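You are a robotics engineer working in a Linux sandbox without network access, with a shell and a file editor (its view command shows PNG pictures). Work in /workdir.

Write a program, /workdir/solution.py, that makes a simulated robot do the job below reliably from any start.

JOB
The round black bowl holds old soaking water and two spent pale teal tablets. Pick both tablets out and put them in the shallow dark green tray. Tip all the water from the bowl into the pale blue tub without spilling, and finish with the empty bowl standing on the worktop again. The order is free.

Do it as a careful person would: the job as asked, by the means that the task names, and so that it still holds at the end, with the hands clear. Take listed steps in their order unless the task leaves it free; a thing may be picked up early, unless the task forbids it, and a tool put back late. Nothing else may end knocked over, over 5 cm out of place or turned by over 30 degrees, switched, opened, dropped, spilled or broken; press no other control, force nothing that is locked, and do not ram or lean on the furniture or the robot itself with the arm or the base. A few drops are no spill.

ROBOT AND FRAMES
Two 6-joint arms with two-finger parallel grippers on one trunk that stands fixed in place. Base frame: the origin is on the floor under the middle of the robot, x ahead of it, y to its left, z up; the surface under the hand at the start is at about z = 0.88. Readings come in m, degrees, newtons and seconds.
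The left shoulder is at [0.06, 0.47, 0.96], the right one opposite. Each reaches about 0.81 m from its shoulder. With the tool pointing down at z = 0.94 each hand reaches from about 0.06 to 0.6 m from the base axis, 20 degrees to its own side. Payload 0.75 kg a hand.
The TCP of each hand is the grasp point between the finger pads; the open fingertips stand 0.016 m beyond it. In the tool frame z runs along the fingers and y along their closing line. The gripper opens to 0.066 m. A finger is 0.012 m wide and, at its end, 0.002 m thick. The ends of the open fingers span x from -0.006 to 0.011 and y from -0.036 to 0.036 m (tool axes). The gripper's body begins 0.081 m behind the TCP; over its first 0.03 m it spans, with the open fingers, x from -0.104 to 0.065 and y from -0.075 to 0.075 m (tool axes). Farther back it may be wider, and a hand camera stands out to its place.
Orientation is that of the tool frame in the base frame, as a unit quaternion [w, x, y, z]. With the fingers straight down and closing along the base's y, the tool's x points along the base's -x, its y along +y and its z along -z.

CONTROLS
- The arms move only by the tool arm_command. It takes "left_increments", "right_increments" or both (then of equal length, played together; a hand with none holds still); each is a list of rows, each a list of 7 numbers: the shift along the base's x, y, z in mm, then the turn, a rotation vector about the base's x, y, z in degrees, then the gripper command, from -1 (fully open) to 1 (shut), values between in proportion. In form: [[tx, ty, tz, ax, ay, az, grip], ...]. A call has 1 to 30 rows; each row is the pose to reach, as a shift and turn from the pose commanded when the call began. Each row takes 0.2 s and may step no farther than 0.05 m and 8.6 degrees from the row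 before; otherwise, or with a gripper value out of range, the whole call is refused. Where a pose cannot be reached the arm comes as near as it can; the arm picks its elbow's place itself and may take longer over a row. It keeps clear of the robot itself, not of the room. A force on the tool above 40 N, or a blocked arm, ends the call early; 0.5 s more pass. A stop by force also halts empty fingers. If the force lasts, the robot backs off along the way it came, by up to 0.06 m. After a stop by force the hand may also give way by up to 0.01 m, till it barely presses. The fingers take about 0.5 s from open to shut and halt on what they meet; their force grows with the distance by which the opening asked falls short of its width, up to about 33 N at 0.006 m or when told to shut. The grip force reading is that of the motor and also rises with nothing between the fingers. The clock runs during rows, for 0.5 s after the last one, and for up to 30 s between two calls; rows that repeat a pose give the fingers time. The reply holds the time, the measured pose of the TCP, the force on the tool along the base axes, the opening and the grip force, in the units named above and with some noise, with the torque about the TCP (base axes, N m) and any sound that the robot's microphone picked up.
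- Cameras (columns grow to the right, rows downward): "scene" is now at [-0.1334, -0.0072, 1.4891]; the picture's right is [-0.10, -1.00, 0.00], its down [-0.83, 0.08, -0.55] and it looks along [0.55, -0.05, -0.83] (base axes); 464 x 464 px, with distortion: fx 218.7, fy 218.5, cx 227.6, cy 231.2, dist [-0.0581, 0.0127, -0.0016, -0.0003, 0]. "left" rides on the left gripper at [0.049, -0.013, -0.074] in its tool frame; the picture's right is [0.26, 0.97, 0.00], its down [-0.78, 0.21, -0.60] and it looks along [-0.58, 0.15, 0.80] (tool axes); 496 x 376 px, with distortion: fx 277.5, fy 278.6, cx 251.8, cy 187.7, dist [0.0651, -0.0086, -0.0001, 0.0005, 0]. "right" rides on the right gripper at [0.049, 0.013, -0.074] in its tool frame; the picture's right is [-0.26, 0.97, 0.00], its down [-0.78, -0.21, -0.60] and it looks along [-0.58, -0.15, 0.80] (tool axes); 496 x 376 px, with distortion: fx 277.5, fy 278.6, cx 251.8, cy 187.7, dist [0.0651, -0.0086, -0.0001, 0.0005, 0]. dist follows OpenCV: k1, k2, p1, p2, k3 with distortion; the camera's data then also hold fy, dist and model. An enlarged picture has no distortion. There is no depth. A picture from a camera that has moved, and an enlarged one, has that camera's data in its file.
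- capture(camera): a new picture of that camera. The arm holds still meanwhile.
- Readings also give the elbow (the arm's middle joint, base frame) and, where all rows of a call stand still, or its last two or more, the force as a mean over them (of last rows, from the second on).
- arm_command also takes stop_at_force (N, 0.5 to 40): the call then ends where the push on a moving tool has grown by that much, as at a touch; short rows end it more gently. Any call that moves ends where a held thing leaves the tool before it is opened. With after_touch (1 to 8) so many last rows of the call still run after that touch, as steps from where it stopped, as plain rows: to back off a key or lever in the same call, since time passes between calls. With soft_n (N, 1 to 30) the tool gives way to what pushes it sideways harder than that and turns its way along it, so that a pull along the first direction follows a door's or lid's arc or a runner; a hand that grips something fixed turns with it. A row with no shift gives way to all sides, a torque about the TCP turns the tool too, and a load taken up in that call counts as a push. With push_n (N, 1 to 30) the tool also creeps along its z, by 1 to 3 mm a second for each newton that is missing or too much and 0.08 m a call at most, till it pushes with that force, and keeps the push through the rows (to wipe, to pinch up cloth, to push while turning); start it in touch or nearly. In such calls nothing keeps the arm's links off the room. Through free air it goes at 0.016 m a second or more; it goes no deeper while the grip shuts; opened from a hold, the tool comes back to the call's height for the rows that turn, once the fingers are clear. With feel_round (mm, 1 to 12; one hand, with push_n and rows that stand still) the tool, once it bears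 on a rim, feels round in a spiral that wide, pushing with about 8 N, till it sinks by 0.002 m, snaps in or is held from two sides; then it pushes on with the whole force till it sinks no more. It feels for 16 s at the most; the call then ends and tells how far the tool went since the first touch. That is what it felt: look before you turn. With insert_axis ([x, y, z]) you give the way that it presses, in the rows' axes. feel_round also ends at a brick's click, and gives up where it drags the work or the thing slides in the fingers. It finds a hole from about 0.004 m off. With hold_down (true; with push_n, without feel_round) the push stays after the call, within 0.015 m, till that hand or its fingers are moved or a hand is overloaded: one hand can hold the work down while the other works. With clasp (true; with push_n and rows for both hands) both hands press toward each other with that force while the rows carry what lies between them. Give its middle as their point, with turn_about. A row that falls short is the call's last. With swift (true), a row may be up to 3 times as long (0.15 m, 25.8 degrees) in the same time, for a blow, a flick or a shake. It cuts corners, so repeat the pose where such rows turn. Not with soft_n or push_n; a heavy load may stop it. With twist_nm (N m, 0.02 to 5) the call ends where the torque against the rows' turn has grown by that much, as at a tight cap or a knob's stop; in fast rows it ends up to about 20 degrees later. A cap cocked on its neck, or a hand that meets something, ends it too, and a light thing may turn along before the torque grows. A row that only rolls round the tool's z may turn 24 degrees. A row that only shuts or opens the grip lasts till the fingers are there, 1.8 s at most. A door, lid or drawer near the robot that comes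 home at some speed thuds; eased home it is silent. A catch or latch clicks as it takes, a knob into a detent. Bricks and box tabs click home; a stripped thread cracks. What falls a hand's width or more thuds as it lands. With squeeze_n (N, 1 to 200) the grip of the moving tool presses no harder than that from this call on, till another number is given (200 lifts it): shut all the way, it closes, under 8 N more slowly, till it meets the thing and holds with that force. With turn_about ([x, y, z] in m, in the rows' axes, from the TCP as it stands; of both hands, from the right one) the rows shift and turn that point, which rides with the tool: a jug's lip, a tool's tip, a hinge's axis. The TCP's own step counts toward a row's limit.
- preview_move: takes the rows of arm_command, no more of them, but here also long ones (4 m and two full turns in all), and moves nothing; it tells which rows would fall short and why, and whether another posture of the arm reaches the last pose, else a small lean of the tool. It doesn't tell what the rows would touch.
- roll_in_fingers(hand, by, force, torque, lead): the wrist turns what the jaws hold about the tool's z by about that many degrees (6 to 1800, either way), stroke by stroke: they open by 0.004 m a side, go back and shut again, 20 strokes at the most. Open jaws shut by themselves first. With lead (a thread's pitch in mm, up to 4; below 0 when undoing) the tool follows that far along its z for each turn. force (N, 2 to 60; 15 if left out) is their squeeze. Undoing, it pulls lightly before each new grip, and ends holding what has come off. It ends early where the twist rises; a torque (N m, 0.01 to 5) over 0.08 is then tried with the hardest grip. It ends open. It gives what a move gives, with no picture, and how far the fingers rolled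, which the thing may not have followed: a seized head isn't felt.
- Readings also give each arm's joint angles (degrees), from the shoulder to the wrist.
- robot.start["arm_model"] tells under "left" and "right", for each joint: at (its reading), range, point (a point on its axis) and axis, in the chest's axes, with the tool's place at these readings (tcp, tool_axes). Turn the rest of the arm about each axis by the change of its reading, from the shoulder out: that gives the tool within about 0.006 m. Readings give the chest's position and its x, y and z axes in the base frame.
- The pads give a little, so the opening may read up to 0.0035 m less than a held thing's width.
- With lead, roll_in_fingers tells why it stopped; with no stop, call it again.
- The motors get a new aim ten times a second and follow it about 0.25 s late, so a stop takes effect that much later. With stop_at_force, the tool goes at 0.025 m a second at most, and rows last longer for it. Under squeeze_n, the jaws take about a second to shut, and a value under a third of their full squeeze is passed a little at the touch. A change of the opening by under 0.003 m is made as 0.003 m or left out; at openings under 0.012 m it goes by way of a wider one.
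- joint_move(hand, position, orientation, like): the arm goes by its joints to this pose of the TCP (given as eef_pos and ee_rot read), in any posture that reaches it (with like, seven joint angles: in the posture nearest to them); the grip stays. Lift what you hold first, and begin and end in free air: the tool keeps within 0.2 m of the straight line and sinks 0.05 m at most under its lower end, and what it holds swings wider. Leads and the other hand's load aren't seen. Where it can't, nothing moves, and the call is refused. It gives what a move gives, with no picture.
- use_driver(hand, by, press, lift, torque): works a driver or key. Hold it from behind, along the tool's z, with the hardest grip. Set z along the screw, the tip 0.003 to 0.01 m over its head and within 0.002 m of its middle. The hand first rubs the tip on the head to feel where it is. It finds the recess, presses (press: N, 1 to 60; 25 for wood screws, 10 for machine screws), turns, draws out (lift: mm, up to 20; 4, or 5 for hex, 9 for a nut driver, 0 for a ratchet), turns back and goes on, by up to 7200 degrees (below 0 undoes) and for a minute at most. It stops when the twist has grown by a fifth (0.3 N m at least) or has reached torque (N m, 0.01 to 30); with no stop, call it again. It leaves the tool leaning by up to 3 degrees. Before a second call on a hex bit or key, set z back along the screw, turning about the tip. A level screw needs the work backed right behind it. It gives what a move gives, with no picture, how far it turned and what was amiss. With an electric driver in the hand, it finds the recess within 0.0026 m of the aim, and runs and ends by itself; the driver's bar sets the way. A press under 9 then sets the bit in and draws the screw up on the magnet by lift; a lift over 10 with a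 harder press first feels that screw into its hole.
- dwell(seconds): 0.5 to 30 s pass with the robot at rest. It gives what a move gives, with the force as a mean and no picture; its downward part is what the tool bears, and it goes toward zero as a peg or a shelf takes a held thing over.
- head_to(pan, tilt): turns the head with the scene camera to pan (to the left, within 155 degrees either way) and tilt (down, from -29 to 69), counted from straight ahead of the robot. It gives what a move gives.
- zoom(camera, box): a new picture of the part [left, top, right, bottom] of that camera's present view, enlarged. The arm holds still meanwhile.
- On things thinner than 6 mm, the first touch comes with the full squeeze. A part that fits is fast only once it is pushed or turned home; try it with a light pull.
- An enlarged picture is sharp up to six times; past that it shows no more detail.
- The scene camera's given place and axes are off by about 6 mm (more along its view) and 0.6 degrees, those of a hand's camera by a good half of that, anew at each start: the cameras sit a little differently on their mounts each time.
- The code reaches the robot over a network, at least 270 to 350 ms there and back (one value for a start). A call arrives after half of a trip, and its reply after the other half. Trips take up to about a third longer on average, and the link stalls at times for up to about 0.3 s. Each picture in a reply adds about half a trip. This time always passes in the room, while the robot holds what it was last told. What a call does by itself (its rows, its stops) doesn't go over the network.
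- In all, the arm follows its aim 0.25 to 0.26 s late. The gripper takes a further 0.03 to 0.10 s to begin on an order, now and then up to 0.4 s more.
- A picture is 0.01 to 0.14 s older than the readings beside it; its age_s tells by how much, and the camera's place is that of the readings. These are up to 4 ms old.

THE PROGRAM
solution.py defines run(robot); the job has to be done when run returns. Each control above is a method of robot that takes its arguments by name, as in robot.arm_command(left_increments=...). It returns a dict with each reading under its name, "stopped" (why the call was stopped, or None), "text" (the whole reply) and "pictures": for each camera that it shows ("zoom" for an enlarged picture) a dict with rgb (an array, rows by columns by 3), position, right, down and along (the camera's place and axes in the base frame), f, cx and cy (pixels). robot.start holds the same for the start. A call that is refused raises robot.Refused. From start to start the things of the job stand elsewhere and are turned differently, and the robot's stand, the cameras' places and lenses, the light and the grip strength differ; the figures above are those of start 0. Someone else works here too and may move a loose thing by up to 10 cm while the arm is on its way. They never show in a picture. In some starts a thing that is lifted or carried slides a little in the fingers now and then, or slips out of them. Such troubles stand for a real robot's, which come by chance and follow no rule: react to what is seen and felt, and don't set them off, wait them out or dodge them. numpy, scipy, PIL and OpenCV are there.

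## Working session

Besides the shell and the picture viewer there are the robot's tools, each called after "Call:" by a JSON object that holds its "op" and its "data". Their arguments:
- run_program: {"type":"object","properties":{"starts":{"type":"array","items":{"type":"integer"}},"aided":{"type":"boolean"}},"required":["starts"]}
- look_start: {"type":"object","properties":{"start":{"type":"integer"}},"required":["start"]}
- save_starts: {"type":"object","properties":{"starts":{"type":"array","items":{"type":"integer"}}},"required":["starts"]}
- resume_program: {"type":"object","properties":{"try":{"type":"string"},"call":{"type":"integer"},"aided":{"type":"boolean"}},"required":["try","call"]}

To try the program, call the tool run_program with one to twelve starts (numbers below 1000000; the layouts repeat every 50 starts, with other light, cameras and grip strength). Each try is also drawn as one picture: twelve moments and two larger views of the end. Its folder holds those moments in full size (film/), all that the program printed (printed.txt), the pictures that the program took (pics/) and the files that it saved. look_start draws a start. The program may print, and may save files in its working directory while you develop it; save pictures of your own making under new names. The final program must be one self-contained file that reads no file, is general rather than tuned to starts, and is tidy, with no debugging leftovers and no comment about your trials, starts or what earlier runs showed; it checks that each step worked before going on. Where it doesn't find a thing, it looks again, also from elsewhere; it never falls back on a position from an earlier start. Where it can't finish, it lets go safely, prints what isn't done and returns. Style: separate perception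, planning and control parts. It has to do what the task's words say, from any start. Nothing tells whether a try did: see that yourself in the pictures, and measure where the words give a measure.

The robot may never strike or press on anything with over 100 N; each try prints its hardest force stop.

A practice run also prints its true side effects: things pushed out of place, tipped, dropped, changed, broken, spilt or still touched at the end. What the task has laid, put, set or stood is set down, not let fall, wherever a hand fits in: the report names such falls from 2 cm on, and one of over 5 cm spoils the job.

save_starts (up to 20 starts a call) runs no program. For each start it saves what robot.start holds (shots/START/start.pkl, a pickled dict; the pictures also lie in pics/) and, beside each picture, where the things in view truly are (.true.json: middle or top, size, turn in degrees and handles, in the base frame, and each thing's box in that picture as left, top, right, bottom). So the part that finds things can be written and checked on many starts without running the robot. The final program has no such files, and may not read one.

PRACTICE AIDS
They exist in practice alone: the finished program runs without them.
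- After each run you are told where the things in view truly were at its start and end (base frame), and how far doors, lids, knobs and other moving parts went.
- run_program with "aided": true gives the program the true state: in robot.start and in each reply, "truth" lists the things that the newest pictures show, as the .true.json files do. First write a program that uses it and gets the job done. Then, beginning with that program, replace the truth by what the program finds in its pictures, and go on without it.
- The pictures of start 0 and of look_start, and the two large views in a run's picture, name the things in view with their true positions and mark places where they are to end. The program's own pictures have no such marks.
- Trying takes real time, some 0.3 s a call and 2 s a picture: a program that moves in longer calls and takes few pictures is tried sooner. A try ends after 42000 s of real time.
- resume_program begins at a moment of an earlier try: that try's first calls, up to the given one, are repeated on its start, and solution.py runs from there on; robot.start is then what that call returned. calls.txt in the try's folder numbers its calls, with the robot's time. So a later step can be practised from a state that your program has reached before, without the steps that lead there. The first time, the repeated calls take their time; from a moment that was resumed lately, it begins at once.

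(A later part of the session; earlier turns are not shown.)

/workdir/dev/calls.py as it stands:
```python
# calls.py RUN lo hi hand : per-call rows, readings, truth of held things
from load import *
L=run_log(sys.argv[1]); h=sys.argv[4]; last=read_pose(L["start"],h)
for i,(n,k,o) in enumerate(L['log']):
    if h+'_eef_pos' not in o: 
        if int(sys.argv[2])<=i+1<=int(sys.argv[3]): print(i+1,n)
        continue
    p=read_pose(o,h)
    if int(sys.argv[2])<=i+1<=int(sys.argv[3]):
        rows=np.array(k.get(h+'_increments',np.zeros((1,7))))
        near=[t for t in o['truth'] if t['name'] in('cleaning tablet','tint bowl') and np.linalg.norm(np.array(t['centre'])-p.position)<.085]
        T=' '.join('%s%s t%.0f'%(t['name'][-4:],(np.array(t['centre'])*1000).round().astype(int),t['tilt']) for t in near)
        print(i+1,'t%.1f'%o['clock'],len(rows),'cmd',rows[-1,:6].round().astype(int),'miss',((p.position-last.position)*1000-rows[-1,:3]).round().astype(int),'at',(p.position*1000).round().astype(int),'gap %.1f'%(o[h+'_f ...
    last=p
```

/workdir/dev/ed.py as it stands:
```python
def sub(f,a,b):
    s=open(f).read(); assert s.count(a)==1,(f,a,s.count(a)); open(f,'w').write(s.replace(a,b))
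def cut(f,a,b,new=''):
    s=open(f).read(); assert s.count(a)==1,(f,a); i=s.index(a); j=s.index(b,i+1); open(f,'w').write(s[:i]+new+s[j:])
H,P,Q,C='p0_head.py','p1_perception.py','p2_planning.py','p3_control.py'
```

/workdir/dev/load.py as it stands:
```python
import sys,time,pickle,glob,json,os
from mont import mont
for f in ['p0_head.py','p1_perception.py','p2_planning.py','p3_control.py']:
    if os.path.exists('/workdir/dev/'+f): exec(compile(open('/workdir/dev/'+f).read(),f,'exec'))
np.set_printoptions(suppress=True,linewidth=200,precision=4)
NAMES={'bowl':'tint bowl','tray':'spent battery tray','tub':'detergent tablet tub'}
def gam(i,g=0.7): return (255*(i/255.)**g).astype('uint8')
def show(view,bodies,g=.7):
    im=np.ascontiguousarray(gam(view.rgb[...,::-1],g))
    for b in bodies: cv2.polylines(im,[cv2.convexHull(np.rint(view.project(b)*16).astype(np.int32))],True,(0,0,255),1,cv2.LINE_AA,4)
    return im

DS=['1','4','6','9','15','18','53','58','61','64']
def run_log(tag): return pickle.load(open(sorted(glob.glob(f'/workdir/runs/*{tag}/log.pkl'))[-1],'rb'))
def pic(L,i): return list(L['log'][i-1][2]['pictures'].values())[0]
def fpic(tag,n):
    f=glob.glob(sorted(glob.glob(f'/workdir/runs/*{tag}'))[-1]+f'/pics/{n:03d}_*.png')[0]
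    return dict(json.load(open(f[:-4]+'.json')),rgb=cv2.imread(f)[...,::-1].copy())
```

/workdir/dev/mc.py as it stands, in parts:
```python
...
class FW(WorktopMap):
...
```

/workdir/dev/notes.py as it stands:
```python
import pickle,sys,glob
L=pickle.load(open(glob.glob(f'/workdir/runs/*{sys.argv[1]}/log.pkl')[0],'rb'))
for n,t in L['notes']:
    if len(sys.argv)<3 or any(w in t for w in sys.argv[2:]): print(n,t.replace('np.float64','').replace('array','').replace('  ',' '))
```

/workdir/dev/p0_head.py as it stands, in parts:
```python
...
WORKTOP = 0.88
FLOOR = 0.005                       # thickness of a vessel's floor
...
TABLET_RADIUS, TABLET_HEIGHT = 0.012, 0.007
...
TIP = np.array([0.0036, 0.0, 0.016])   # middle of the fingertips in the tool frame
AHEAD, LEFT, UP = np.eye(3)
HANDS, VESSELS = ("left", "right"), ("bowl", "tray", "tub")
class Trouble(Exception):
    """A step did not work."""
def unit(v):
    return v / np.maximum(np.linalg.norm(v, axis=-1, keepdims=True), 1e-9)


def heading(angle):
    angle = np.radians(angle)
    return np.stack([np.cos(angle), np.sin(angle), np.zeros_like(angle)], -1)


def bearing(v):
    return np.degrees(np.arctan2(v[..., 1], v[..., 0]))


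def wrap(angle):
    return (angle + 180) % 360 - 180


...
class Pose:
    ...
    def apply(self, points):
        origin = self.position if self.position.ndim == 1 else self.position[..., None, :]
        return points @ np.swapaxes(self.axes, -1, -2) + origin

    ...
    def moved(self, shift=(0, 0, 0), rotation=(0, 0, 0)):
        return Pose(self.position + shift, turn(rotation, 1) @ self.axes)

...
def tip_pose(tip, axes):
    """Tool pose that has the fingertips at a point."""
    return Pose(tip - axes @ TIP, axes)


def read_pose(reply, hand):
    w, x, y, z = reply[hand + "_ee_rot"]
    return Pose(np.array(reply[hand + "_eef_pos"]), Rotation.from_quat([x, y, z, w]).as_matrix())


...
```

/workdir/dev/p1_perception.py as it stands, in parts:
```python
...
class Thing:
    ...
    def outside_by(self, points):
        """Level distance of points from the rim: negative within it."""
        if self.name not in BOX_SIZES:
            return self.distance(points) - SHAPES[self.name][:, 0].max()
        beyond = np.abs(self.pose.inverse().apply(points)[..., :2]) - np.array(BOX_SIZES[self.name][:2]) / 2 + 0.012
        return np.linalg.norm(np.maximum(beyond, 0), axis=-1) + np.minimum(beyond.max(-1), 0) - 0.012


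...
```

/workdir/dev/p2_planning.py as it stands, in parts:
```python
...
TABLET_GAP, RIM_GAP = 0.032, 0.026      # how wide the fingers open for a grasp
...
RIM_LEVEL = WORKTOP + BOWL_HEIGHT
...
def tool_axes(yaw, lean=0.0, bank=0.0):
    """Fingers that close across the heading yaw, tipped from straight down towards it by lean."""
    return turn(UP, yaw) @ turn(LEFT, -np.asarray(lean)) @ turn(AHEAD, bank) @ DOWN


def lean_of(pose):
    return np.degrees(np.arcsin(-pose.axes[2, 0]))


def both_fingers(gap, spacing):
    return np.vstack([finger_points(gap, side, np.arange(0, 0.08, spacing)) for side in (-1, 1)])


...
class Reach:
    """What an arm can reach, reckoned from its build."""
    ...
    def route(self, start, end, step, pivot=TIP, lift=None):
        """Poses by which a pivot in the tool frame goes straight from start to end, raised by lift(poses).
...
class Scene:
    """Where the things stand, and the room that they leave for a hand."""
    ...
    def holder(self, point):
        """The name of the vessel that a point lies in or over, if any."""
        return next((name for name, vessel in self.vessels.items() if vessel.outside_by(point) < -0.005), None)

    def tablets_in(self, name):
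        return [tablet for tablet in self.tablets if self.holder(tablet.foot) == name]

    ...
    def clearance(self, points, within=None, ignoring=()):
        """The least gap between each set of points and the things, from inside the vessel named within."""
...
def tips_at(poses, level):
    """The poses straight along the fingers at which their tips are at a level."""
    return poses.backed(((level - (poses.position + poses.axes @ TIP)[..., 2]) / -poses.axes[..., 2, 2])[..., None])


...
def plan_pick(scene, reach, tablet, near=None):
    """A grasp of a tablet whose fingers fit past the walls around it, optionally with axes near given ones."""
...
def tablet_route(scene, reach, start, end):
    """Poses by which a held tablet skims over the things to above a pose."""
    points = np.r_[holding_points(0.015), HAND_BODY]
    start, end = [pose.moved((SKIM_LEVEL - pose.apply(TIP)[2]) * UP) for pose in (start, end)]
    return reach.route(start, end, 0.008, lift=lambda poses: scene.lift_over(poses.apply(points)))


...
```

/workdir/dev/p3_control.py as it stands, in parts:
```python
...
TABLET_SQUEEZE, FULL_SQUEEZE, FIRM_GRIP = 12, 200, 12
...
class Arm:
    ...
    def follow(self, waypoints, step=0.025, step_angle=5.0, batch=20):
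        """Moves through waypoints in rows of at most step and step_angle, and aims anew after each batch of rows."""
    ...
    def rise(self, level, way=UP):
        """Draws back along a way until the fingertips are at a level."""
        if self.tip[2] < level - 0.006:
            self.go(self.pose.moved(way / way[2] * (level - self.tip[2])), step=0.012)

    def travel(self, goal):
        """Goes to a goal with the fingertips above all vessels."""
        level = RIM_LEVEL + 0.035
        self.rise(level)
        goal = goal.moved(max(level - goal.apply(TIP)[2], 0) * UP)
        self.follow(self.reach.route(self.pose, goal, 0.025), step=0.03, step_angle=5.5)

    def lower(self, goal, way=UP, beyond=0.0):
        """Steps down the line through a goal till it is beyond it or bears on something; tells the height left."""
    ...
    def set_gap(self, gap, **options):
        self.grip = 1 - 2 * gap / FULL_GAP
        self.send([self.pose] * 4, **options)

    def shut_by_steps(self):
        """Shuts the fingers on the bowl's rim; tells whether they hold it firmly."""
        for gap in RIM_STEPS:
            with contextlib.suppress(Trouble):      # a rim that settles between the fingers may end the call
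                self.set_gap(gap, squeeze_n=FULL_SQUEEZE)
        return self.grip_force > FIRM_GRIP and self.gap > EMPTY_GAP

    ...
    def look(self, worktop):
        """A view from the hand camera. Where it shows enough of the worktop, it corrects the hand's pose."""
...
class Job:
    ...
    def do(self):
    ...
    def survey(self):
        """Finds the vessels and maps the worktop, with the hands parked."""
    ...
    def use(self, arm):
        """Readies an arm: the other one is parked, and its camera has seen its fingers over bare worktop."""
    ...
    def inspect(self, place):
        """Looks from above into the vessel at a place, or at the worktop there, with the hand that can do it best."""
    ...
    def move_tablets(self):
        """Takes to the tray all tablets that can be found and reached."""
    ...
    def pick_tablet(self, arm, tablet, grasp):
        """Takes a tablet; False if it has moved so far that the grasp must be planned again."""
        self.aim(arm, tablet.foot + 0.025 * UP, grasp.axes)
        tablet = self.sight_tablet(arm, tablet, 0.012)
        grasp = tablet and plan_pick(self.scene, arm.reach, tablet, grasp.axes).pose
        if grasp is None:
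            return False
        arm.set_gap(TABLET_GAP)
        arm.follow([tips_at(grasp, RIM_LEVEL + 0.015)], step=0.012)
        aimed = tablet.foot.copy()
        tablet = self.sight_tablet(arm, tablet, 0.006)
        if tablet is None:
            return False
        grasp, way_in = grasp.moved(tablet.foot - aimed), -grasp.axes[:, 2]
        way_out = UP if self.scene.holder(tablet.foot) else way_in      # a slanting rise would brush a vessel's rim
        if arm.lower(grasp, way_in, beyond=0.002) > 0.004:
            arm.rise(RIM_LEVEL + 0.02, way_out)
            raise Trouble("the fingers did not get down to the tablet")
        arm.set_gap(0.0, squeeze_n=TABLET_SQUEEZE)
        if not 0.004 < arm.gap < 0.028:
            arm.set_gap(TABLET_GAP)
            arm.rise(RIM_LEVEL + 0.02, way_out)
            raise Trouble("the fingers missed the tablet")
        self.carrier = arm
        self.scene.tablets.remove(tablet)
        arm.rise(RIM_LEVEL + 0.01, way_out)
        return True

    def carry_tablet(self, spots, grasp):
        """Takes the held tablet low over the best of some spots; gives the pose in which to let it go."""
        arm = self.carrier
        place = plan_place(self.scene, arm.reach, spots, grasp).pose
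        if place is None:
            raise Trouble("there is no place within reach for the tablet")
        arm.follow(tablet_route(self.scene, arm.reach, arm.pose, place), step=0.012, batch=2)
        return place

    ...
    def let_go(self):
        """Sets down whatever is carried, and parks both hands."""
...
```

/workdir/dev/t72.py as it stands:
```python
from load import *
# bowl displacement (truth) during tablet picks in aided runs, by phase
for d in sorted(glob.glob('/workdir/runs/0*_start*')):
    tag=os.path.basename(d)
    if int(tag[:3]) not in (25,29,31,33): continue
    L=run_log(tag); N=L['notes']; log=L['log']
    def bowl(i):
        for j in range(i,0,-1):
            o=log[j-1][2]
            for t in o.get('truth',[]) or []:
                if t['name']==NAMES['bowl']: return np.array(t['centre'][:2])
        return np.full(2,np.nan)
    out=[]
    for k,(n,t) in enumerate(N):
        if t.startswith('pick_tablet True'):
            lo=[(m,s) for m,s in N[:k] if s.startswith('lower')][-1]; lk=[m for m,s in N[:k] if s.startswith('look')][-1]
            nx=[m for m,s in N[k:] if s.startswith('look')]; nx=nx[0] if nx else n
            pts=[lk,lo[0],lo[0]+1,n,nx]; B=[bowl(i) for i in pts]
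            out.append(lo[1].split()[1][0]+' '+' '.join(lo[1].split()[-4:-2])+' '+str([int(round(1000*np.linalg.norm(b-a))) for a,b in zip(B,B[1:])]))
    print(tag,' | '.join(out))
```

View /workdir/dev/v.png

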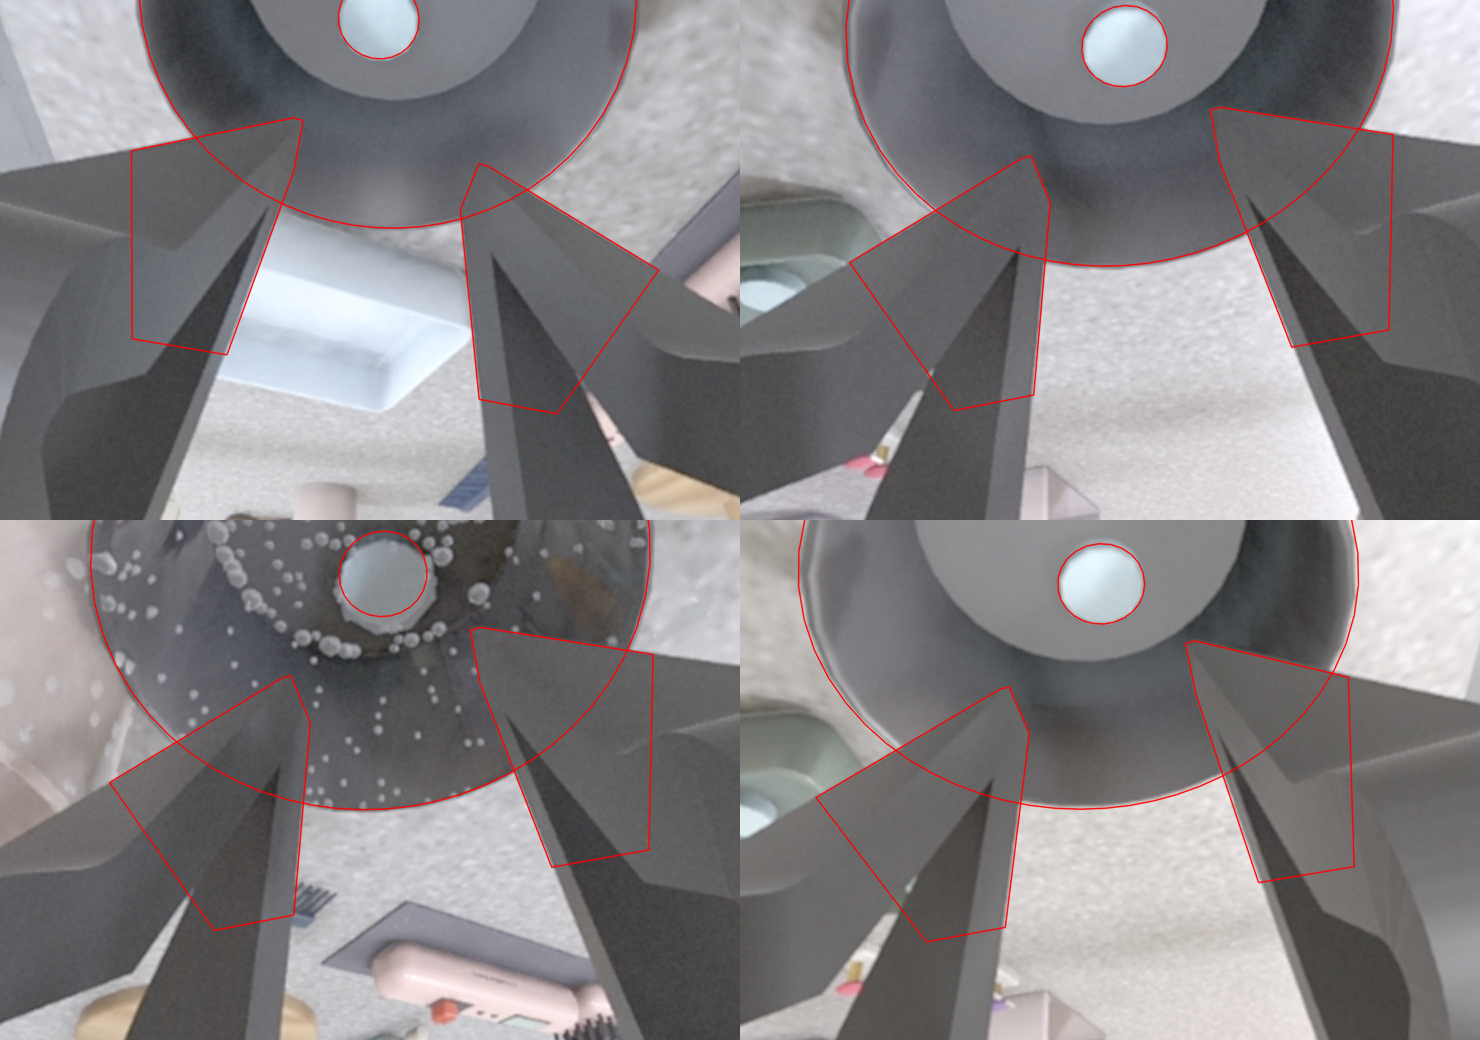

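```bash
cd /workdir/dev; sed -i 's/not in (25,29,31,33)/not in (39,)/' t72.py; python3 t72.py; cat > e3.py <<'EOF'
from ed import *
cut(C,'''        grasp, way_in = grasp.moved(tablet.foot - aimed)''','''    def carry_tablet(''','''        held = arm.grasp_tablet(grasp.moved(tablet.foot - aimed))
        if held:
            self.carrier = arm
            self.scene.tablets.remove(tablet)
        way_out = UP if self.scene.holder(tablet.foot) else -grasp.axes[:, 2]   # slanting, it would brush the rim
        arm.rise(RIM_LEVEL + 0.01, way_out)
        if not held:
            raise Trouble("the fingers missed the tablet")
        return True

''')
sub(C,'''    def shut_by_steps(self):''','''    def grasp_tablet(self, grasp):
        """Lowers the fingers along their length and shuts them; tells whether they hold a tablet.

        If not, they are left half open, so that they neither wedge in the bowl nor pinch its rim.
        """
        with contextlib.suppress(Trouble):
            if self.lower(grasp, -grasp.axes[:, 2], beyond=0.002) < 0.008:
                self.set_gap(0.0, squeeze_n=TABLET_SQUEEZE)
                if abs(self.gap - 2 * TABLET_RADIUS) < 0.005:
                    return True
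        self.set_gap(max(0.02, self.gap + 0.003 if self.grip == 1 else 0))
        return False

    def shut_by_steps(self):''')
EOF
python3 e3.py; cat mkres.py; ls s_*.py; cat s_do.py
```

```text
039_start110 l yaw-16 lean14 [2, 3, 3, 0] | l yaw-24 lean-8 [0, 4, 3, 0]
039_start122 l yaw-94 lean14 [2, 2, 4, 0]
039_start56 l yaw-5 lean14 [5, 4, 4, 0] | r yaw24 lean-4 [6, 3, 0, 0] | l yaw100 lean-24 [0, 0, 0, 0]
# mkres.py RUN CALL snippet.py : builds solution.py = parts + dev_log + state of that run at that call + snippet (defines go(J))
import sys,pickle,glob,zlib,base64,numpy as np,io,contextlib
d=sorted(glob.glob(f'/workdir/runs/*{sys.argv[1]}'))[-1]; N=int(sys.argv[2]); L=pickle.load(open(d+'/log.pkl','rb'))
G={'__name__':'old'}; import types; m=types.ModuleType('old'); sys.modules['old']=m; G=m.__dict__
exec(compile(open(d+'/solution.py').read(),'old','exec'),G)
class End(BaseException): pass
class R:
    class Refused(Exception): pass
    start=L['start']; i=0
    def __getattr__(s,n):
        def f(**k):
            if s.i>=N: raise End
            assert L['log'][s.i][0]==n
            s.i+=1; return L['log'][s.i-1][2]
        return f
G['LOG']=G['Logged'](R()); J=G['Job'](G['LOG'])
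try:
    with contextlib.redirect_stdout(io.StringIO()): J.do()
except End: pass
P=lambda p:None if p is None else (p.position,p.axes)
last={}
for n,k,o in L['log'][:N]: last.update({a:b for a,b in o.items() if a.startswith(('left_','right_'))})
wide=[o for n,k,o in L['log'][:N] if n=='capture' and k['camera']=='scene'][-1]['pictures']['scene']
S=dict(start=L['start'],last=last,wide=wide,vessels={n:(v.foot,v.yaw) for n,v in J.scene.vessels.items()},tablets=[t.foot for t in J.scene.tablets],
  grain=J.worktop.grain.astype('float16'),bare=J.worktop.bare,eye=J.worktop.eye,offset=J.head.offset,hold=P(J.hold),carrier=J.carrier and J.carrier.hand,
  arms={a.hand:([(P(r),P(c)) for r,c in a.calibration.looks],a.calibration.offsets,a.calibration.unexplained,a.reach.shoulder,P(a.mount),a.mount_support,a.grip,a.parked) for a in J.arms},flags=(J.tablets_placed,J.poured,J.bowl_stands,J.setbacks),boxes=[k['box'] for n,k,o in L['log'][:N] if n=='zoom'])
src=''.join(open(f'/workdir/dev/{f}').read() for f in ['p0_head.py','p1_perception.py','p2_planning.py','p3_control.py','dev_log.py'])
src+='\nimport zlib,base64\nS=pickle.loads(zlib.decompress(base64.b64decode(%r)))\n'%base64.b64encode(zlib.compress(pickle.dumps(S)))
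src+='''
def _run(robot):
    robot.start=S['start']; J=Job(robot)
    for a in J.arms:
        a.take(S['last']); c=a.calibration; looks,c.offsets,c.unexplained,a.reach.shoulder,m,a.mount_support,a.grip,a.parked=S['arms'][a.hand]; a.mount=Pose(*m); c.looks=[(Pose(*r),Pose(*q)) for r,q in looks]
        if a.hand==S['carrier']: J.carrier=a
    J.hold=S['hold'] and Pose(*S['hold'])
    J.worktop=WorktopMap.__new__(WorktopMap); J.worktop.__dict__.update(grain=S['grain'].astype('float32'),bare=S['bare'],eye=S['eye'])
    J.head.offset,J.head.bare=S['offset'],S['bare']; J.head.wide=J.head.corrected(S['wide'])
    J.scene=Scene({n:Thing(n,*v) for n,v in S['vessels'].items()},J.worktop); J.scene.tablets=[Thing('tablet',f) for f in S['tablets']]
    J.tablets_placed,J.poured,J.bowl_stands,J.setbacks=S['flags']
    try: go(J)
    except (Trouble,robot.Refused) as e: print('trouble',e)
'''+open(sys.argv[3]).read()
open('/workdir/solution.py','w').write(src); print(len(src),S['carrier'],S['vessels'])
s_after.py
s_do.py
s_dp.py
s_pour.py
s_reset.py
s_sl.py
s_sl2.py
s_slid.py
s_var.py
s_watch.py
def go(J): J.do()
```

```bash
cd /workdir/dev; cat > e4.py <<'EOF'
from ed import *
sub(C,'''        self.set_gap(max(0.02, self.gap + 0.003 if self.grip == 1 else 0))
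''','''        self.set_gap(2 * TABLET_RADIUS + 0.001)
''')
sub(C,"If not, they are left half open, so that","If not, they are left partly open, so that")
EOF
python3 e4.py; grep -n "def grasp_tablet" -A14 p3_control.py; grep -n "def pick_tablet" -A26 p3_control.py
cat > s_wedge.py <<'EOF'
def go(J):
    a=J.arms[1]
    def show(w): print(w,'gap %.4f'%a.gap,[(t['name'][-4:],t['centre']) for t in LOG.log[-1][2]['truth'] if t['name'] in ('tint bowl','cleaning tablet')])
    a.set_gap(0.025); show('narrowed')
    a.rise(RIM_LEVEL+.01); show('risen')
    J.do()
EOF
python3 mkres.py 039_start122 88 s_wedge.py
```

```text
106:    def grasp_tablet(self, grasp):
107-        """Lowers the fingers along their length and shuts them; tells whether they hold a tablet.
108-
109-        If not, they are left partly open, so that they neither wedge in the bowl nor pinch its rim.
110-        """
111-        with contextlib.suppress(Trouble):
112-            if self.lower(grasp, -grasp.axes[:, 2], beyond=0.002) < 0.008:
113-                self.set_gap(0.0, squeeze_n=TABLET_SQUEEZE)
114-                if abs(self.gap - 2 * TABLET_RADIUS) < 0.005:
115-                    return True
116-        self.set_gap(2 * TABLET_RADIUS + 0.001)
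117-        return False
118-
119-    def shut_by_steps(self):
120-        """Shuts the fingers on the bowl's rim; tells whether they hold it firmly."""
392:    def pick_tablet(self, arm, tablet, grasp):
393-        """Takes a tablet; False if it has moved so far that the grasp must be planned again."""
394-        self.aim(arm, tablet.foot + 0.025 * UP, grasp.axes)
395-        tablet = self.sight_tablet(arm, tablet, 0.012)
396-        grasp = tablet and plan_pick(self.scene, arm.reach, tablet, grasp.axes).pose
397-        if grasp is None:
398-            return False
399-        arm.set_gap(TABLET_GAP)
400-        arm.follow([tips_at(grasp, RIM_LEVEL + 0.015)], step=0.012)
401-        aimed = tablet.foot.copy()
402-        tablet = self.sight_tablet(arm, tablet, 0.006)
403-        if tablet is None:
404-            return False
405-        held = arm.grasp_tablet(grasp.moved(tablet.foot - aimed))
406-        if held:
407-            self.carrier = arm
408-            self.scene.tablets.remove(tablet)
409-        way_out = UP if self.scene.holder(tablet.foot) else -grasp.axes[:, 2]   # slanting, it would brush the rim
410-        arm.rise(RIM_LEVEL + 0.01, way_out)
411-        if not held:
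412-            raise Trouble("the fingers missed the tablet")
413-        return True
414-
415-    def carry_tablet(self, spots, grasp):
416-        """Takes the held tablet low over the best of some spots; gives the pose in which to let it go."""
417-        arm = self.carrier
418-        place = plan_place(self.scene, arm.reach, spots, grasp).pose
3177631 None {'bowl': (array([0.41907127, 0.00101357, 0.88      ]), np.float64(-7.09696887329973e-05)), 'tray': (array([0.59733226, 0.09386   , 0.88      ]), np.float64(79.57221448872903)), 'tub': (array([ 0.40732234, -0.17005511,  0.88      ]), np.float64(166.24701666616733))}
```

Call:
{"op": "resume_program", "data": {"try": "039_start122", "call": 88, "aided": true}}

```text
start 122: the program ran to its end; ended at 708 s after 305 calls; force stops 0; side effects: none; picture: runs/040_start122/film.png
truly, at the start (base frame, m): cleaning tablet middle [0.407, -0.01, 0.888], turned -93.0 degrees; spent battery tray middle [0.58, 0.095, 0.895], turned -101.0 degrees; cleaning tablet middle [0.409, 0.022, 0.888], turned -93.0 degrees; tint bowl middle [0.408, 0.006, 0.91], turned -93.0 degrees; detergent tablet tub middle [0.398, -0.169, 0.897], turned -13.0 degrees; heated hair brush middle [0.598, -0.18, 0.901], turned -90.0 degrees; press-on nail holder middle [0.578, 0.28, 0.894], turned -90.0 degrees; heat mat middle [0.598, -0.18, 0.881], turned -90.0 degrees; heated hair brush switch middle [0.598, -0.271, 0.916], slid to -0.0 (shut 0.0, open 0.013)
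truly, at the end (base frame, m): cleaning tablet middle [0.582, 0.092, 0.887], turned -25.0 degrees; spent battery tray middle [0.589, 0.1, 0.895], turned -99.0 degrees; cleaning tablet middle [0.606, 0.088, 0.887], turned -37.0 degrees; tint bowl middle [0.403, -0.004, 0.91], turned -91.0 degrees; detergent tablet tub middle [0.398, -0.169, 0.897], turned -13.0 degrees; brush cup middle [0.448, -0.53, 0.928], turned 0.0 degrees; powder brush middle [0.42, -0.65, 0.888], turned 0.0 degrees; powder brush middle [0.42, -0.685, 0.888], turned 0.0 degrees; comb middle [0.583, -0.45, 0.883], turned -90.0 degrees; nail polish cap middle [0.596, 0.615, 0.936], turned -63.0 degrees; nail lamp middle [0.623, 0.46, 0.922], turned -90.0 degrees
truly, parts that move: heated hair brush switch slides from 0 (shut) to 13 (open) mm: -0 at the start, -0 to -0 on the way, -0 at the end; nail lamp start button slides from 0 (shut) to 3 (open) mm: -0 at the start, -0 to -0 on the way, -0 at the end; powder compact lid turns from 0 (shut) to 125 (open) degrees: -0 at the start, -0 to -0 on the way, -0 at the end; make-up mirror switch slides from 0 (shut) to 13 (open) mm: 0 at the start, 0 to 0 on the way, 0 at the end; wax warmer dial turns from 0 (shut) to 240 (open) degrees: 0 at the start, 0 to 0 on the way, 0 at the end; brush washer start button slides from 0 (shut) to 3 (open) mm: -0 at the start, -0 to -0 on the way, -0 at the end; felt bit turns from 0 (shut) to 360 (open) degrees: -0 at the start, -0 to -0 on the way, -0 at the end; make-up mirror head turns from 0 (shut) to 30 (open) degrees: 0 at the start, 0 to 0 on the way, 0 at the end
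narrowed gap 0.0254 [('blet', [0.576, 0.09, 0.887]), ('blet', [0.408, 0.023, 0.888]), ('bowl', [0.408, 0.007, 0.91])]
risen gap 0.0257 [('blet', [0.576, 0.09, 0.887]), ('blet', [0.406, 0.021, 0.888]), ('bowl', [0.407, 0.005, 0.91])]
Setback: the fingers missed the tablet
Setback: the left arm was stopped: stopped in row 3 (left hand): the held thing left the tool; the commanded pose is now the measured one
Done.
```

```bash
cd /workdir/dev; python3 notes.py 040_start122 lower TROUBLE "set_gap" pick_ hand_over | cut -c1-130 | head -40; python3 tr.py 040_start122 1 150; python3 calls.py 039_start122 39 55 left | cut -c1-150
```

```text
1 set_gap right 0.025 -> 0.0254
25 set_gap right 0.032 -> 0.0317
39 lower right miss [1.9 0.4 3.8] F 12.9 P[0.4169 0.0161 0.9014] yaw94 lean16 margin 0.0103
40 set_gap right 0.0 -> 0.0226
42 pick_tablet True
65 lower right miss [-0.1 0.4 0.1] F 7.0 P[ 0.3315 -0.0405 0.8996] yaw45 lean15 margin 0.0669
66 set_gap right 0.035 -> 0.0353
66 hand_over None
73 set_gap left 0.032 -> 0.032
91 lower left miss [ 0.7 -0.9 0.6] F 12.3 P[ 0.3273 -0.039  0.8964] yaw-32 lean16 margin 0.0543
92 set_gap left 0.0 -> 0.0
93 set_gap left 0.025 -> 0.0244
95 pick_tablet TROUBLE the fingers missed the tablet
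95 move_tablets TROUBLE the fingers missed the tablet
115 set_gap left 0.032 -> 0.032
133 lower left miss [-0.2 -0.9 0.2] F 16.9 P[0.3454 0.0084 0.8964] yaw-0 lean12 margin 0.0596
134 set_gap left 0.0 -> 0.0226
136 pick_tablet True
150 place_tablet TROUBLE the left arm was stopped: stopped in row 3 (left hand): the held thing left the tool; the commanded pose 
150 move_tablets TROUBLE the left arm was stopped: stopped in row 3 (left hand): the held thing left the tool; the commanded pose 
151 set_gap left 0.026 -> 0.026
171 set_gap left 0.032 -> 0.032
190 lower left miss [ 2.2 -1.7 1. ] F 12.5 P[0.5099 0.0634 0.8964] yaw-40 lean21 margin 0.0535
191 set_gap left 0.0 -> 0.0228
193 pick_tablet True
213 lower left miss [0.3 0.1 0.2] F 5.7 P[0.621 0.0821 0.9052] yaw-30 lean40 margin 0.0308
214 set_gap left 0.035 -> 0.0354
223 set_gap right 0.026 -> 0.0277
236 lower right miss [-1.1 0.4 -2.2] F 5.2 P[ 0.3902 -0.0377 0.9232] yaw-36 lean-20 margin 0.0469
237 set_gap right 0.013 -> 0.0127
238 set_gap right 0.0097 -> 0.0095
239 set_gap right 0.0064 -> 0.0112
240 set_gap right 0.0031 -> 0.0062
241 set_gap right 0.0 -> 0.0062
294 lower right miss [-0.  0.9 -3.3] F 10.6 P[ 0.3902 -0.0377 0.9232] yaw-36 lean-20 margin 0.0473
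295 set_gap right 0.0064 -> 0.0062
296 set_gap right 0.0097 -> 0.0088
297 set_gap right 0.013 -> 0.0128
298 set_gap right 0.026 -> 0.0258
1 arm_ tab(576 90 887) tab(408 23 888) tray(584 97 895) bowl(408 7 910) tub(398 -169 897) | 2 arm_ tab(406 21 888) bowl(407 5 910) | 36 arm_ tab(404 20 888) bowl(405 4 910) | 37 arm_ tab(405 22 888) bowl(407 6 910) | 40 arm_ tab(407 24 889) bowl(410 8 910) | 41 arm_ tab(398 13 913 t3) bowl(405 2 910) | 42 arm_ tab(403 20 951 t1) | 43 arm_ tab(400 18 960 t1) | 44 arm_ tab(383 7 957) | 45 arm_ tab(371 -1 957) | 46 arm_ tab(359 -9 956 t1) | 47 arm_ tab(346 -18 954) | 48 arm_ tab(332 -29 946 t1) | 49 arm_ tab(325 -31 931 t1) | 50 arm_ tab(320 -37 920 t1) | 54 arm_ tab(319 -39 919 t1) | 57 arm_ tab(321 -40 916 t1) | 60 arm_ tab(320 -39 907 t1) | 61 arm_ tab(321 -39 899 t1) | 62 arm_ tab(321 -40 892 t1) | 63 arm_ tab(320 -39 890 t1) | 64 arm_ tab(320 -40 886 t1) | 65 arm_ tab(320 -39 884 t1) | 76 arm_ tab(337 11 883) | 135 arm_ tab(328 15 916 t3) | 136 arm_ tab(324 8 954) | 137 arm_ tab(328 9 955 t1) | 138 arm_ tab(347 16 963 t2) | 139 arm_ tab(362 19 969 t4) | 140 arm_ tab(377 21 958 t4) | 141 arm_ tab(393 28 959 t5) | 142 arm_ tab(408 29 958 t7) | 143 arm_ tab(425 35 958 t9) | 144 arm_ tab(437 41 958 t10) | 145 arm_ tab(454 42 958 t11) | 146 arm_ tab(470 47 957 t13) | 147 arm_ tab(478 46 949 t14) | 148 arm_ tab(487 53 932 t14) | 149 arm_ tab(500 54 920 t15) | 150 arm_ tab(582 92 887) tab(498 66 884 t180) tray(589 100 895) | 
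39 t71.2 7 cmd [-2  0 63  0  0 -1] miss [ -1   3 -16] at [406  -6 958] gap 22.6 F [-22  24  -8] blet[407 -10 935] t1 blet[408  23 888] t0 bowl[408   6
40 t72.7 3 cmd [ 1 -3 16 -1 -1  0] miss [ 0  0 -3] at [408  -9 971] gap 22.6 F [-16  18  -7] blet[409 -14 948] t1 bowl[408   6 910] t0  
41 t74.5 3 cmd [7 4 7 0 0 4] miss [-1 -2 -5] at [414  -8 973] gap 22.6 F [ 17 -19   7] blet[414 -12 949] t1 bowl[408   6 910] t0  
42 t76.1 3 cmd [15 11  5 -1  0  9] miss [  0   0 -11] at [428   3 968] gap 22.6 F [ 25 -25   6] blet[428  -2 945] t1 blet[408  23 888] t0 bowl[408   6
43 t77.6 3 cmd [14  8 11 -2 -1  4] miss [ 0 -1  0] at [443  11 978] gap 22.6 F [ 25 -26   6] blet[443   5 955] t3 bowl[408   6 910] t0  
44 t79.0 3 cmd [14  9  1 -2  0  0] miss [0 0 0] at [457  20 979] gap 22.6 F [ 8 -8 -1] blet[457  14 955] t4  
45 t81.1 3 cmd [14  8  0 -1 -1  0] miss [0 1 2] at [471  29 980] gap 22.2 F [ 2 -3 -4] blet[471  21 955] t6  
46 t82.6 3 cmd [14  8 -1 -1  0  0] miss [-1  1  1] at [484  38 980] gap 22.2 F [ 4 -4 -2] blet[483  30 954] t7  
47 t84.0 3 cmd [  9   3 -11  -1   0   0] miss [ 1 -1 10] at [494  40 979] gap 22.2 F [ 17 -13   6] blet[493  32 953] t9  
48 t85.7 4 cmd [  6   5 -26   0   1   0] miss [-1 -1  9] at [499  45 962] gap 22.2 F [ 8 -7  6] blet[498  36 937] t9  
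49 t87.4 4 cmd [ 15  10 -13   0   1   8] miss [-1  0 -8] at [512  54 942] gap 22.2 F [12 -9  5] blet[511  46 916] t9  
50 t88.8 3 cmd [14  8  7 -1  0  8] miss [ -1   0 -11] at [526  63 938] gap 22.2 F [ 21 -14   1] blet[525  53 914] t1  
51 t90.2 3 cmd [14  9  9 -1 -1  8] miss [ 1  0 -5] at [541  72 942] gap 22.2 F [ 23 -16   1] blet[541  61 919] t2  
52 t91.8 3 cmd [12  8  4 -1  0  8] miss [0 0 0] at [553  80 946] gap 22.2 F [ 26 -18   2] blet[554  69 924] t3  
53 t93.2 3 cmd [12  8 -1 -1  0  8] miss [-1  0  2] at [565  88 946] gap 22.2 F [ 17 -13   1] blet[567  77 927] t4  
54 t94.6 3 cmd [14  8 -4  0  0  8] miss [-1  2  9] at [577  98 951] gap 22.2 F [-10   7  -3] blet[580  86 934] t6  
55 capture
```

```bash
cd /workdir/dev; cat > t76.py <<'EOF'
from load import *
runs=[int(a) for a in sys.argv[1:]] or (17,25,29,31,33,39,40)
for d in sorted(glob.glob('/workdir/runs/0*_start*')):
    tag=os.path.basename(d)
    if int(tag[:3]) not in runs: continue
    L=run_log(tag); N=L['notes']; log=L['log']; out=[]
    def th(i,name): return [t for t in log[i-1][2].get('truth',[]) if t['name']==name]
    for k,(n,t) in enumerate(N):
        if not t.startswith('pick_tablet True'): continue
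        h=[s for m,s in N[:k] if s.startswith('lower')][-1].split()[1]
        e,s=[(m,s) for m,s in N[k+1:] if s.startswith(('look','place_tablet'))][0]; slip='left the tool' in s
        R=[]; tr=[]
        for i in range(n,e+1):
            o=log[i-1][2]
            if h+'_eef_pos' not in o or not th(i,NAMES['tray']) or not th(i,'cleaning tablet'): continue
            T=th(i,NAMES['tray'])[0]; tray=Thing('tray',np.array(T['centre']),T['yaw']); tr.append(tray.foot)
            c=min((np.array(t['centre']) for t in th(i,'cleaning tablet')),key=lambda c:np.linalg.norm(c-read_pose(o,h).apply(TIP)))
            R.append((tray.outside_by(c)*1000,(c[2]-.88)*1000))
        if len(R)<3: continue
        R=np.array(R); last=R[-2] if slip else None; R=R[:-1] if slip else R
        near=R[np.abs(R[:,0])<16,1]; ins=R[R[:,0]<0,1]
        out.append('%s rim %s in %s push %.0f%s'%(h[0],near.round().astype(int),'%.0f'%ins.max() if len(ins) else '-',1000*np.linalg.norm(tr[-1]-tr[0]),' SLIP at out%.0f z%.0f'%tuple(last) if slip else ''))
    print(tag[:3],tag[9:],' | '.join(out))
EOF
python3 t76.py
```

```text
017 1 l rim [44 43] in 46 push 0 | l rim [48 44] in 51 push 0
017 16 l rim [48 47] in 48 push 0 | l rim [47 49] in 49 push 0
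017 2 l rim [38 45] in 45 push 0 | l rim [50 46 44] in 46 push 0
017 3 l rim [55 45] in 50 push 0 | l rim [55 41 39 49 47] in 52 push 0
017 4 l rim [48 49] in 50 push 0 | l rim [] in - push 0 SLIP at out142 z77
017 7 l rim [46 47] in 48 push 0 | l rim [45 48] in 50 push 0
025 10 l rim [41 47] in 48 push 0 | l rim [52 44] in 51 push 0
025 4 l rim [47 46 49] in 51 push 0 | l rim [55 63] in 63 push 0
025 5 l rim [45 47] in 48 push 0 | l rim [47 48] in 48 push 0
025 6 r rim [48 46] in 61 push 0 | r rim [46 46] in 48 push 0
025 8 l rim [70 55 46] in 47 push 0 | l rim [66 53 47] in 51 push 0
025 9 l rim [47 48] in 48 push 0 | l rim [] in - push 0 SLIP at out182 z15 | l rim [53 54] in 54 push 0
029 11 l rim [43 45] in 45 push 0 | l rim [44 47] in 48 push 0
029 12 l rim [46 47] in 48 push 0 | l rim [44 48] in 50 push 0
029 13 l rim [49 48] in 50 push 0 | l rim [46 50] in 51 push 0
029 14 l rim [41 45 47] in 49 push 0 | l rim [49 52 51] in 53 push 0 | l rim [49 48] in 50 push 0
029 54 l rim [32 37 47] in 65 push 0 | l rim [45 52] in 52 push 0
029 60 l rim [41 48] in 49 push 0 | l rim [52 48] in 52 push 0
031 15 l rim [47 46] in 47 push 0 | l rim [51 58] in 58 push 0
031 17 l rim [43 46] in 47 push 0 | l rim [45 45] in 47 push 0
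031 18 l rim [62 48] in 49 push 0 | l rim [45 46 45] in 46 push 0
031 19 l rim [39 45 45 45 56] in 58 push 0 | l rim [44 43] in 48 push 0
031 50 l rim [44 45] in 47 push 0 | l rim [43 45] in 46 push 0
031 60 l rim [40 46] in 48 push 0 | l rim [46 48] in 50 push 0
033 15 l rim [47 46] in 46 push 0 | l rim [51 56] in 56 push 0
033 18 l rim [51 50] in 51 push 0 | l rim [45 46] in 46 push 0
033 51 l rim [45 44 47] in 47 push 0 | l rim [45 45] in 50 push 0
033 52 l rim [40 45] in 46 push 0 | l rim [56 46 45] in 46 push 0
033 53 l rim [61 43] in - push 0 SLIP at out6 z43 | l rim [48 46] in 48 push 0 | l rim [49 45 49] in 51 push 0
033 66 l rim [45 48] in 50 push 0 | l rim [40 46 47] in 47 push 0
039 110 l rim [40 47] in 48 push 0 | l rim [41 42 45] in 45 push 0
039 122 l rim [36 34 39] in 54 push 4
039 56 l rim [47 48] in 49 push 0 | r rim [] in - push 0 | l rim [36 49] in 49 push 0
040 122 r rim [] in - push 0 | l rim [] in - push 6 SLIP at out19 z40 | l rim [48 47 47] in 50 push 0
```

```bash
cd /workdir/dev; cat > e5.py <<'EOF'
from ed import *
sub(C,'''        arm.follow(tablet_route(self.scene, arm.reach, arm.pose, place), step=0.012, batch=2)
''','''        route = tablet_route(self.scene, arm.reach, arm.pose, place)
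        approach = np.argmax(np.linalg.norm((route.position - route.position[-1])[:, :2], axis=1) < 0.11)
        arm.follow(route[:approach], step=0.012, batch=2)
        arm.follow(route[approach:], step=0.012, batch=1)       # aimed anew at each step, it holds its height best
''')
EOF
python3 e5.py
cat > t77.py <<'EOF'
from mc import *
for bx,by in ((.32,.12),(.39,.08),(.30,.03)):
  for r in (.020,.024,.0275):
    o=[]
    for a in range(0,360,30):
        V={'bowl':Thing('bowl',np.array([bx,by,WORKTOP])),'tray':Thing('tray',np.array([.55,.08,WORKTOP])),'tub':Thing('tub',np.array([.36,-.15,WORKTOP]))}
        S=Scene(V,FW(.2)); t=Thing('tablet',V['bowl'].foot+UP*FLOOR+r*heading(float(a))); S.tablets=[t]
        c=[plan_pick(S,Reach(h),t) for h in HANDS]; k=int(np.argmax([x.score+.01*(i==0) for i,x in enumerate(c)]))
        if c[k].pose is None: o.append('   --   '); continue
        p=c[k].pose; room=S.clearance(p.apply(both_fingers(TABLET_GAP,.005)),'bowl')
        o.append('%s%3.0f/%4.1f'%(HANDS[k][0],lean_of(p),room*1000))
    print(bx,by,r,*o)
EOF
python3 t77.py
```

```text
0.32 0.12 0.02 l-12/ 1.3 l-12/ 1.3 l-12/ 1.3 l-12/ 1.3 l-12/ 1.3 l-12/ 1.3 l-12/ 1.3 l-12/ 1.3 l-12/ 1.3 l-12/ 1.3 l 16/ 0.4 l-12/ 1.3
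0.32 0.12 0.024 l 20/ 0.3 l 20/ 0.3 l 20/ 0.3 l 20/ 0.3 l-16/-0.4 l-16/-0.4 l-16/-0.4 l-16/-0.4 l-16/-0.4 l 20/ 0.3 l 20/ 0.3 l 20/ 0.3
0.32 0.12 0.0275 l 24/ 0.1 l 24/ 0.1 l 24/ 0.1 l 24/ 0.1 l-16/-0.8 l-16/-0.8 l-16/-0.8 l-16/-0.8 l-16/-0.8 l 24/ 0.1 l 24/ 0.1 l 24/ 0.1
0.39 0.08 0.02 l-12/ 1.3 l-12/ 1.3 l-12/ 1.3 l-12/ 1.3 l -8/-0.6 l-12/ 1.3 l-12/ 1.3 l-12/ 1.3 l-12/ 1.3 l-12/ 1.3 l 16/ 0.4 l 16/ 0.4
0.39 0.08 0.024 l 20/ 0.3 l 20/ 0.3 l 20/ 0.3 l-12/-0.8 l-12/-0.8 l-12/-0.8 l-12/-0.8 l-16/-0.4 l-16/-0.4 l 20/ 0.3 l 20/ 0.3 l 20/ 0.3
0.39 0.08 0.0275 l 24/ 0.1 l 24/ 0.1 l 24/ 0.1    --       --       --    l-16/-0.8 l-16/-0.8 l-16/-0.8 l 24/ 0.1 l 24/ 0.1 l 24/ 0.1
0.3 0.03 0.02 l-12/ 1.3 l-12/ 1.3 l-12/ 1.3 l-12/ 1.3 l-12/ 1.3 l-12/ 1.3 l-12/ 1.3 l-12/ 1.3 l-12/ 1.3 l-12/ 1.3 l 16/ 0.4 l-12/ 1.3
0.3 0.03 0.024 l 20/ 0.3 l 20/ 0.3 l-12/-0.8 l-12/-0.8 l-12/-0.8 l-12/-0.8 l-12/-0.8 l-16/-0.4 l-16/-0.4 l 20/ 0.3 l 20/ 0.3 l 20/ 0.3
0.3 0.03 0.0275 l 24/ 0.1 l 24/ 0.1 l-16/-0.8 l-16/-0.8 r 24/ 0.1 l-16/-0.8 l-16/-0.8 l-16/-0.8 l-16/-0.8 l 24/ 0.1 l 24/ 0.1 l 24/ 0.1
```

```bash
cd /workdir/dev; cat > s_wall.py <<'EOF'
def go(J):
    a=J.arms[0]; J.inspect(J.scene.vessels['bowl'].foot); t=J.scene.tablets_in('bowl')[0]; b=J.scene.vessels['bowl']; J.use(a)
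    d=unit((t.foot-b.foot)*[1,1,0]); y=bearing(d); y=y if abs(y)<90 else wrap(y+180)
    p=tip_pose(t.foot-.020*d+.002*UP,tool_axes(y,0.))
    a.travel(p); a.look(J.worktop); a.set_gap(0.); a.follow([tips_at(p,RIM_LEVEL+.015)]); a.lower(p)
    for k in range(1,7): a.follow([p.moved(d*.003*k)])
    a.rise(RIM_LEVEL+.02)
    print([(t['name'][-4:],t['centre']) for t in LOG.log[-1][2]['truth'] if t['name'] in ('tint bowl','cleaning tablet')])
    J.let_go(); J.survey(); J.move_tablets(); print(J.tablets_placed)
EOF
python3 notes.py 039_start110 place_tablet; python3 notes.py 033_start51 place_tablet; python3 mkres.py 039_start110 $(python3 notes.py 039_start110 place_tablet | head -1 | cut -d' ' -f1) s_wall.py
```

```text
63 place_tablet None
108 place_tablet None
64 place_tablet None
114 place_tablet None
3209769 None {'bowl': (array([0.37722171, 0.10527309, 0.88      ]), np.float64(1.1947503576589444e-05)), 'tray': (array([0.54873229, 0.10725392, 0.88      ]), np.float64(67.06275777313527)), 'tub': (array([ 0.44344594, -0.14804779,  0.88      ]), np.float64(38.245029559851986))}
```

Call:
{"op": "resume_program", "data": {"try": "039_start110", "call": 63, "aided": true}}

```text
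start 110: the program ran to its end; ended at 256 s after 100 calls; force stops 0; side effects: none; picture: runs/041_start110/film.png
truly, at the start (base frame, m): cleaning tablet middle [0.371, 0.111, 0.888], turned 163.0 degrees; spent battery tray middle [0.561, 0.107, 0.895], turned -112.0 degrees; cleaning tablet middle [0.401, 0.101, 0.888], turned 163.0 degrees; tint bowl middle [0.386, 0.106, 0.91], turned 163.0 degrees; detergent tablet tub middle [0.457, -0.15, 0.897], turned -141.0 degrees; brush cup middle [0.448, -0.53, 0.928], turned 0.0 degrees; powder brush middle [0.42, -0.65, 0.888], turned 0.0 degrees; powder brush middle [0.42, -0.685, 0.888], turned 0.0 degrees; comb middle [0.583, -0.45, 0.883], turned -90.0 degrees; press-on nail holder middle [0.578, 0.28, 0.894], turned -90.0 degrees
truly, at the end (base frame, m): cleaning tablet middle [0.593, 0.108, 0.887], turned -171.0 degrees; spent battery tray middle [0.557, 0.104, 0.895], turned -112.0 degrees; cleaning tablet middle [0.555, 0.098, 0.887], turned 132.0 degrees; tint bowl middle [0.361, 0.11, 0.91], turned 163.0 degrees; detergent tablet tub middle [0.457, -0.15, 0.897], turned -141.0 degrees; press-on nail holder middle [0.578, 0.28, 0.894], turned -90.0 degrees; powder compact lid middle [0.703, 0.03, 0.895], turned to -0.0 degrees (shut 0.0, open 125.0); powder compact middle [0.703, 0.03, 0.885], turned -82.0 degrees; press-on nail holder middle [0.633, 0.28, 0.894], turned -90.0 degrees; brush cup middle [0.448, -0.53, 0.928], turned 0.0 degrees; heated hair brush middle [0.598, -0.18, 0.901], turned -90.0 degrees; make-up mirror switch middle [0.78, 0.186, 0.908], slid to 0.0 (shut 0.0, open 0.013); heat mat middle [0.598, -0.18, 0.881], turned -90.0 degrees; brush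 washer start button middle [0.763, -0.075, 0.903], slid to -0.0 (shut 0.0, open 0.003); nail lamp start button middle [0.593, 0.415, 0.968], slid to -0.0 (shut 0.0, open 0.003); make-up mirror head middle [0.828, 0.18, 1.09], turned to 0.0 degrees (shut 0.0, open 30.0)
truly, parts that move: nail lamp start button slides from 0 (shut) to 3 (open) mm: -0 at the start, -0 to -0 on the way, -0 at the end; powder compact lid turns from 0 (shut) to 125 (open) degrees: -0 at the start, -0 to -0 on the way, -0 at the end; make-up mirror switch slides from 0 (shut) to 13 (open) mm: 0 at the start, 0 to 0 on the way, 0 at the end; brush washer start button slides from 0 (shut) to 3 (open) mm: -0 at the start, -0 to -0 on the way, -0 at the end; make-up mirror head turns from 0 (shut) to 30 (open) degrees: 0 at the start, 0 to 0 on the way, 0 at the end; heated hair brush switch slides from 0 (shut) to 13 (open) mm: -0 at the start, -0 to -0 on the way, -0 at the end
[('blet', [0.349, 0.118, 0.888]), ('blet', [0.559, 0.1, 0.887]), ('bowl', [0.365, 0.113, 0.91])]
True
```

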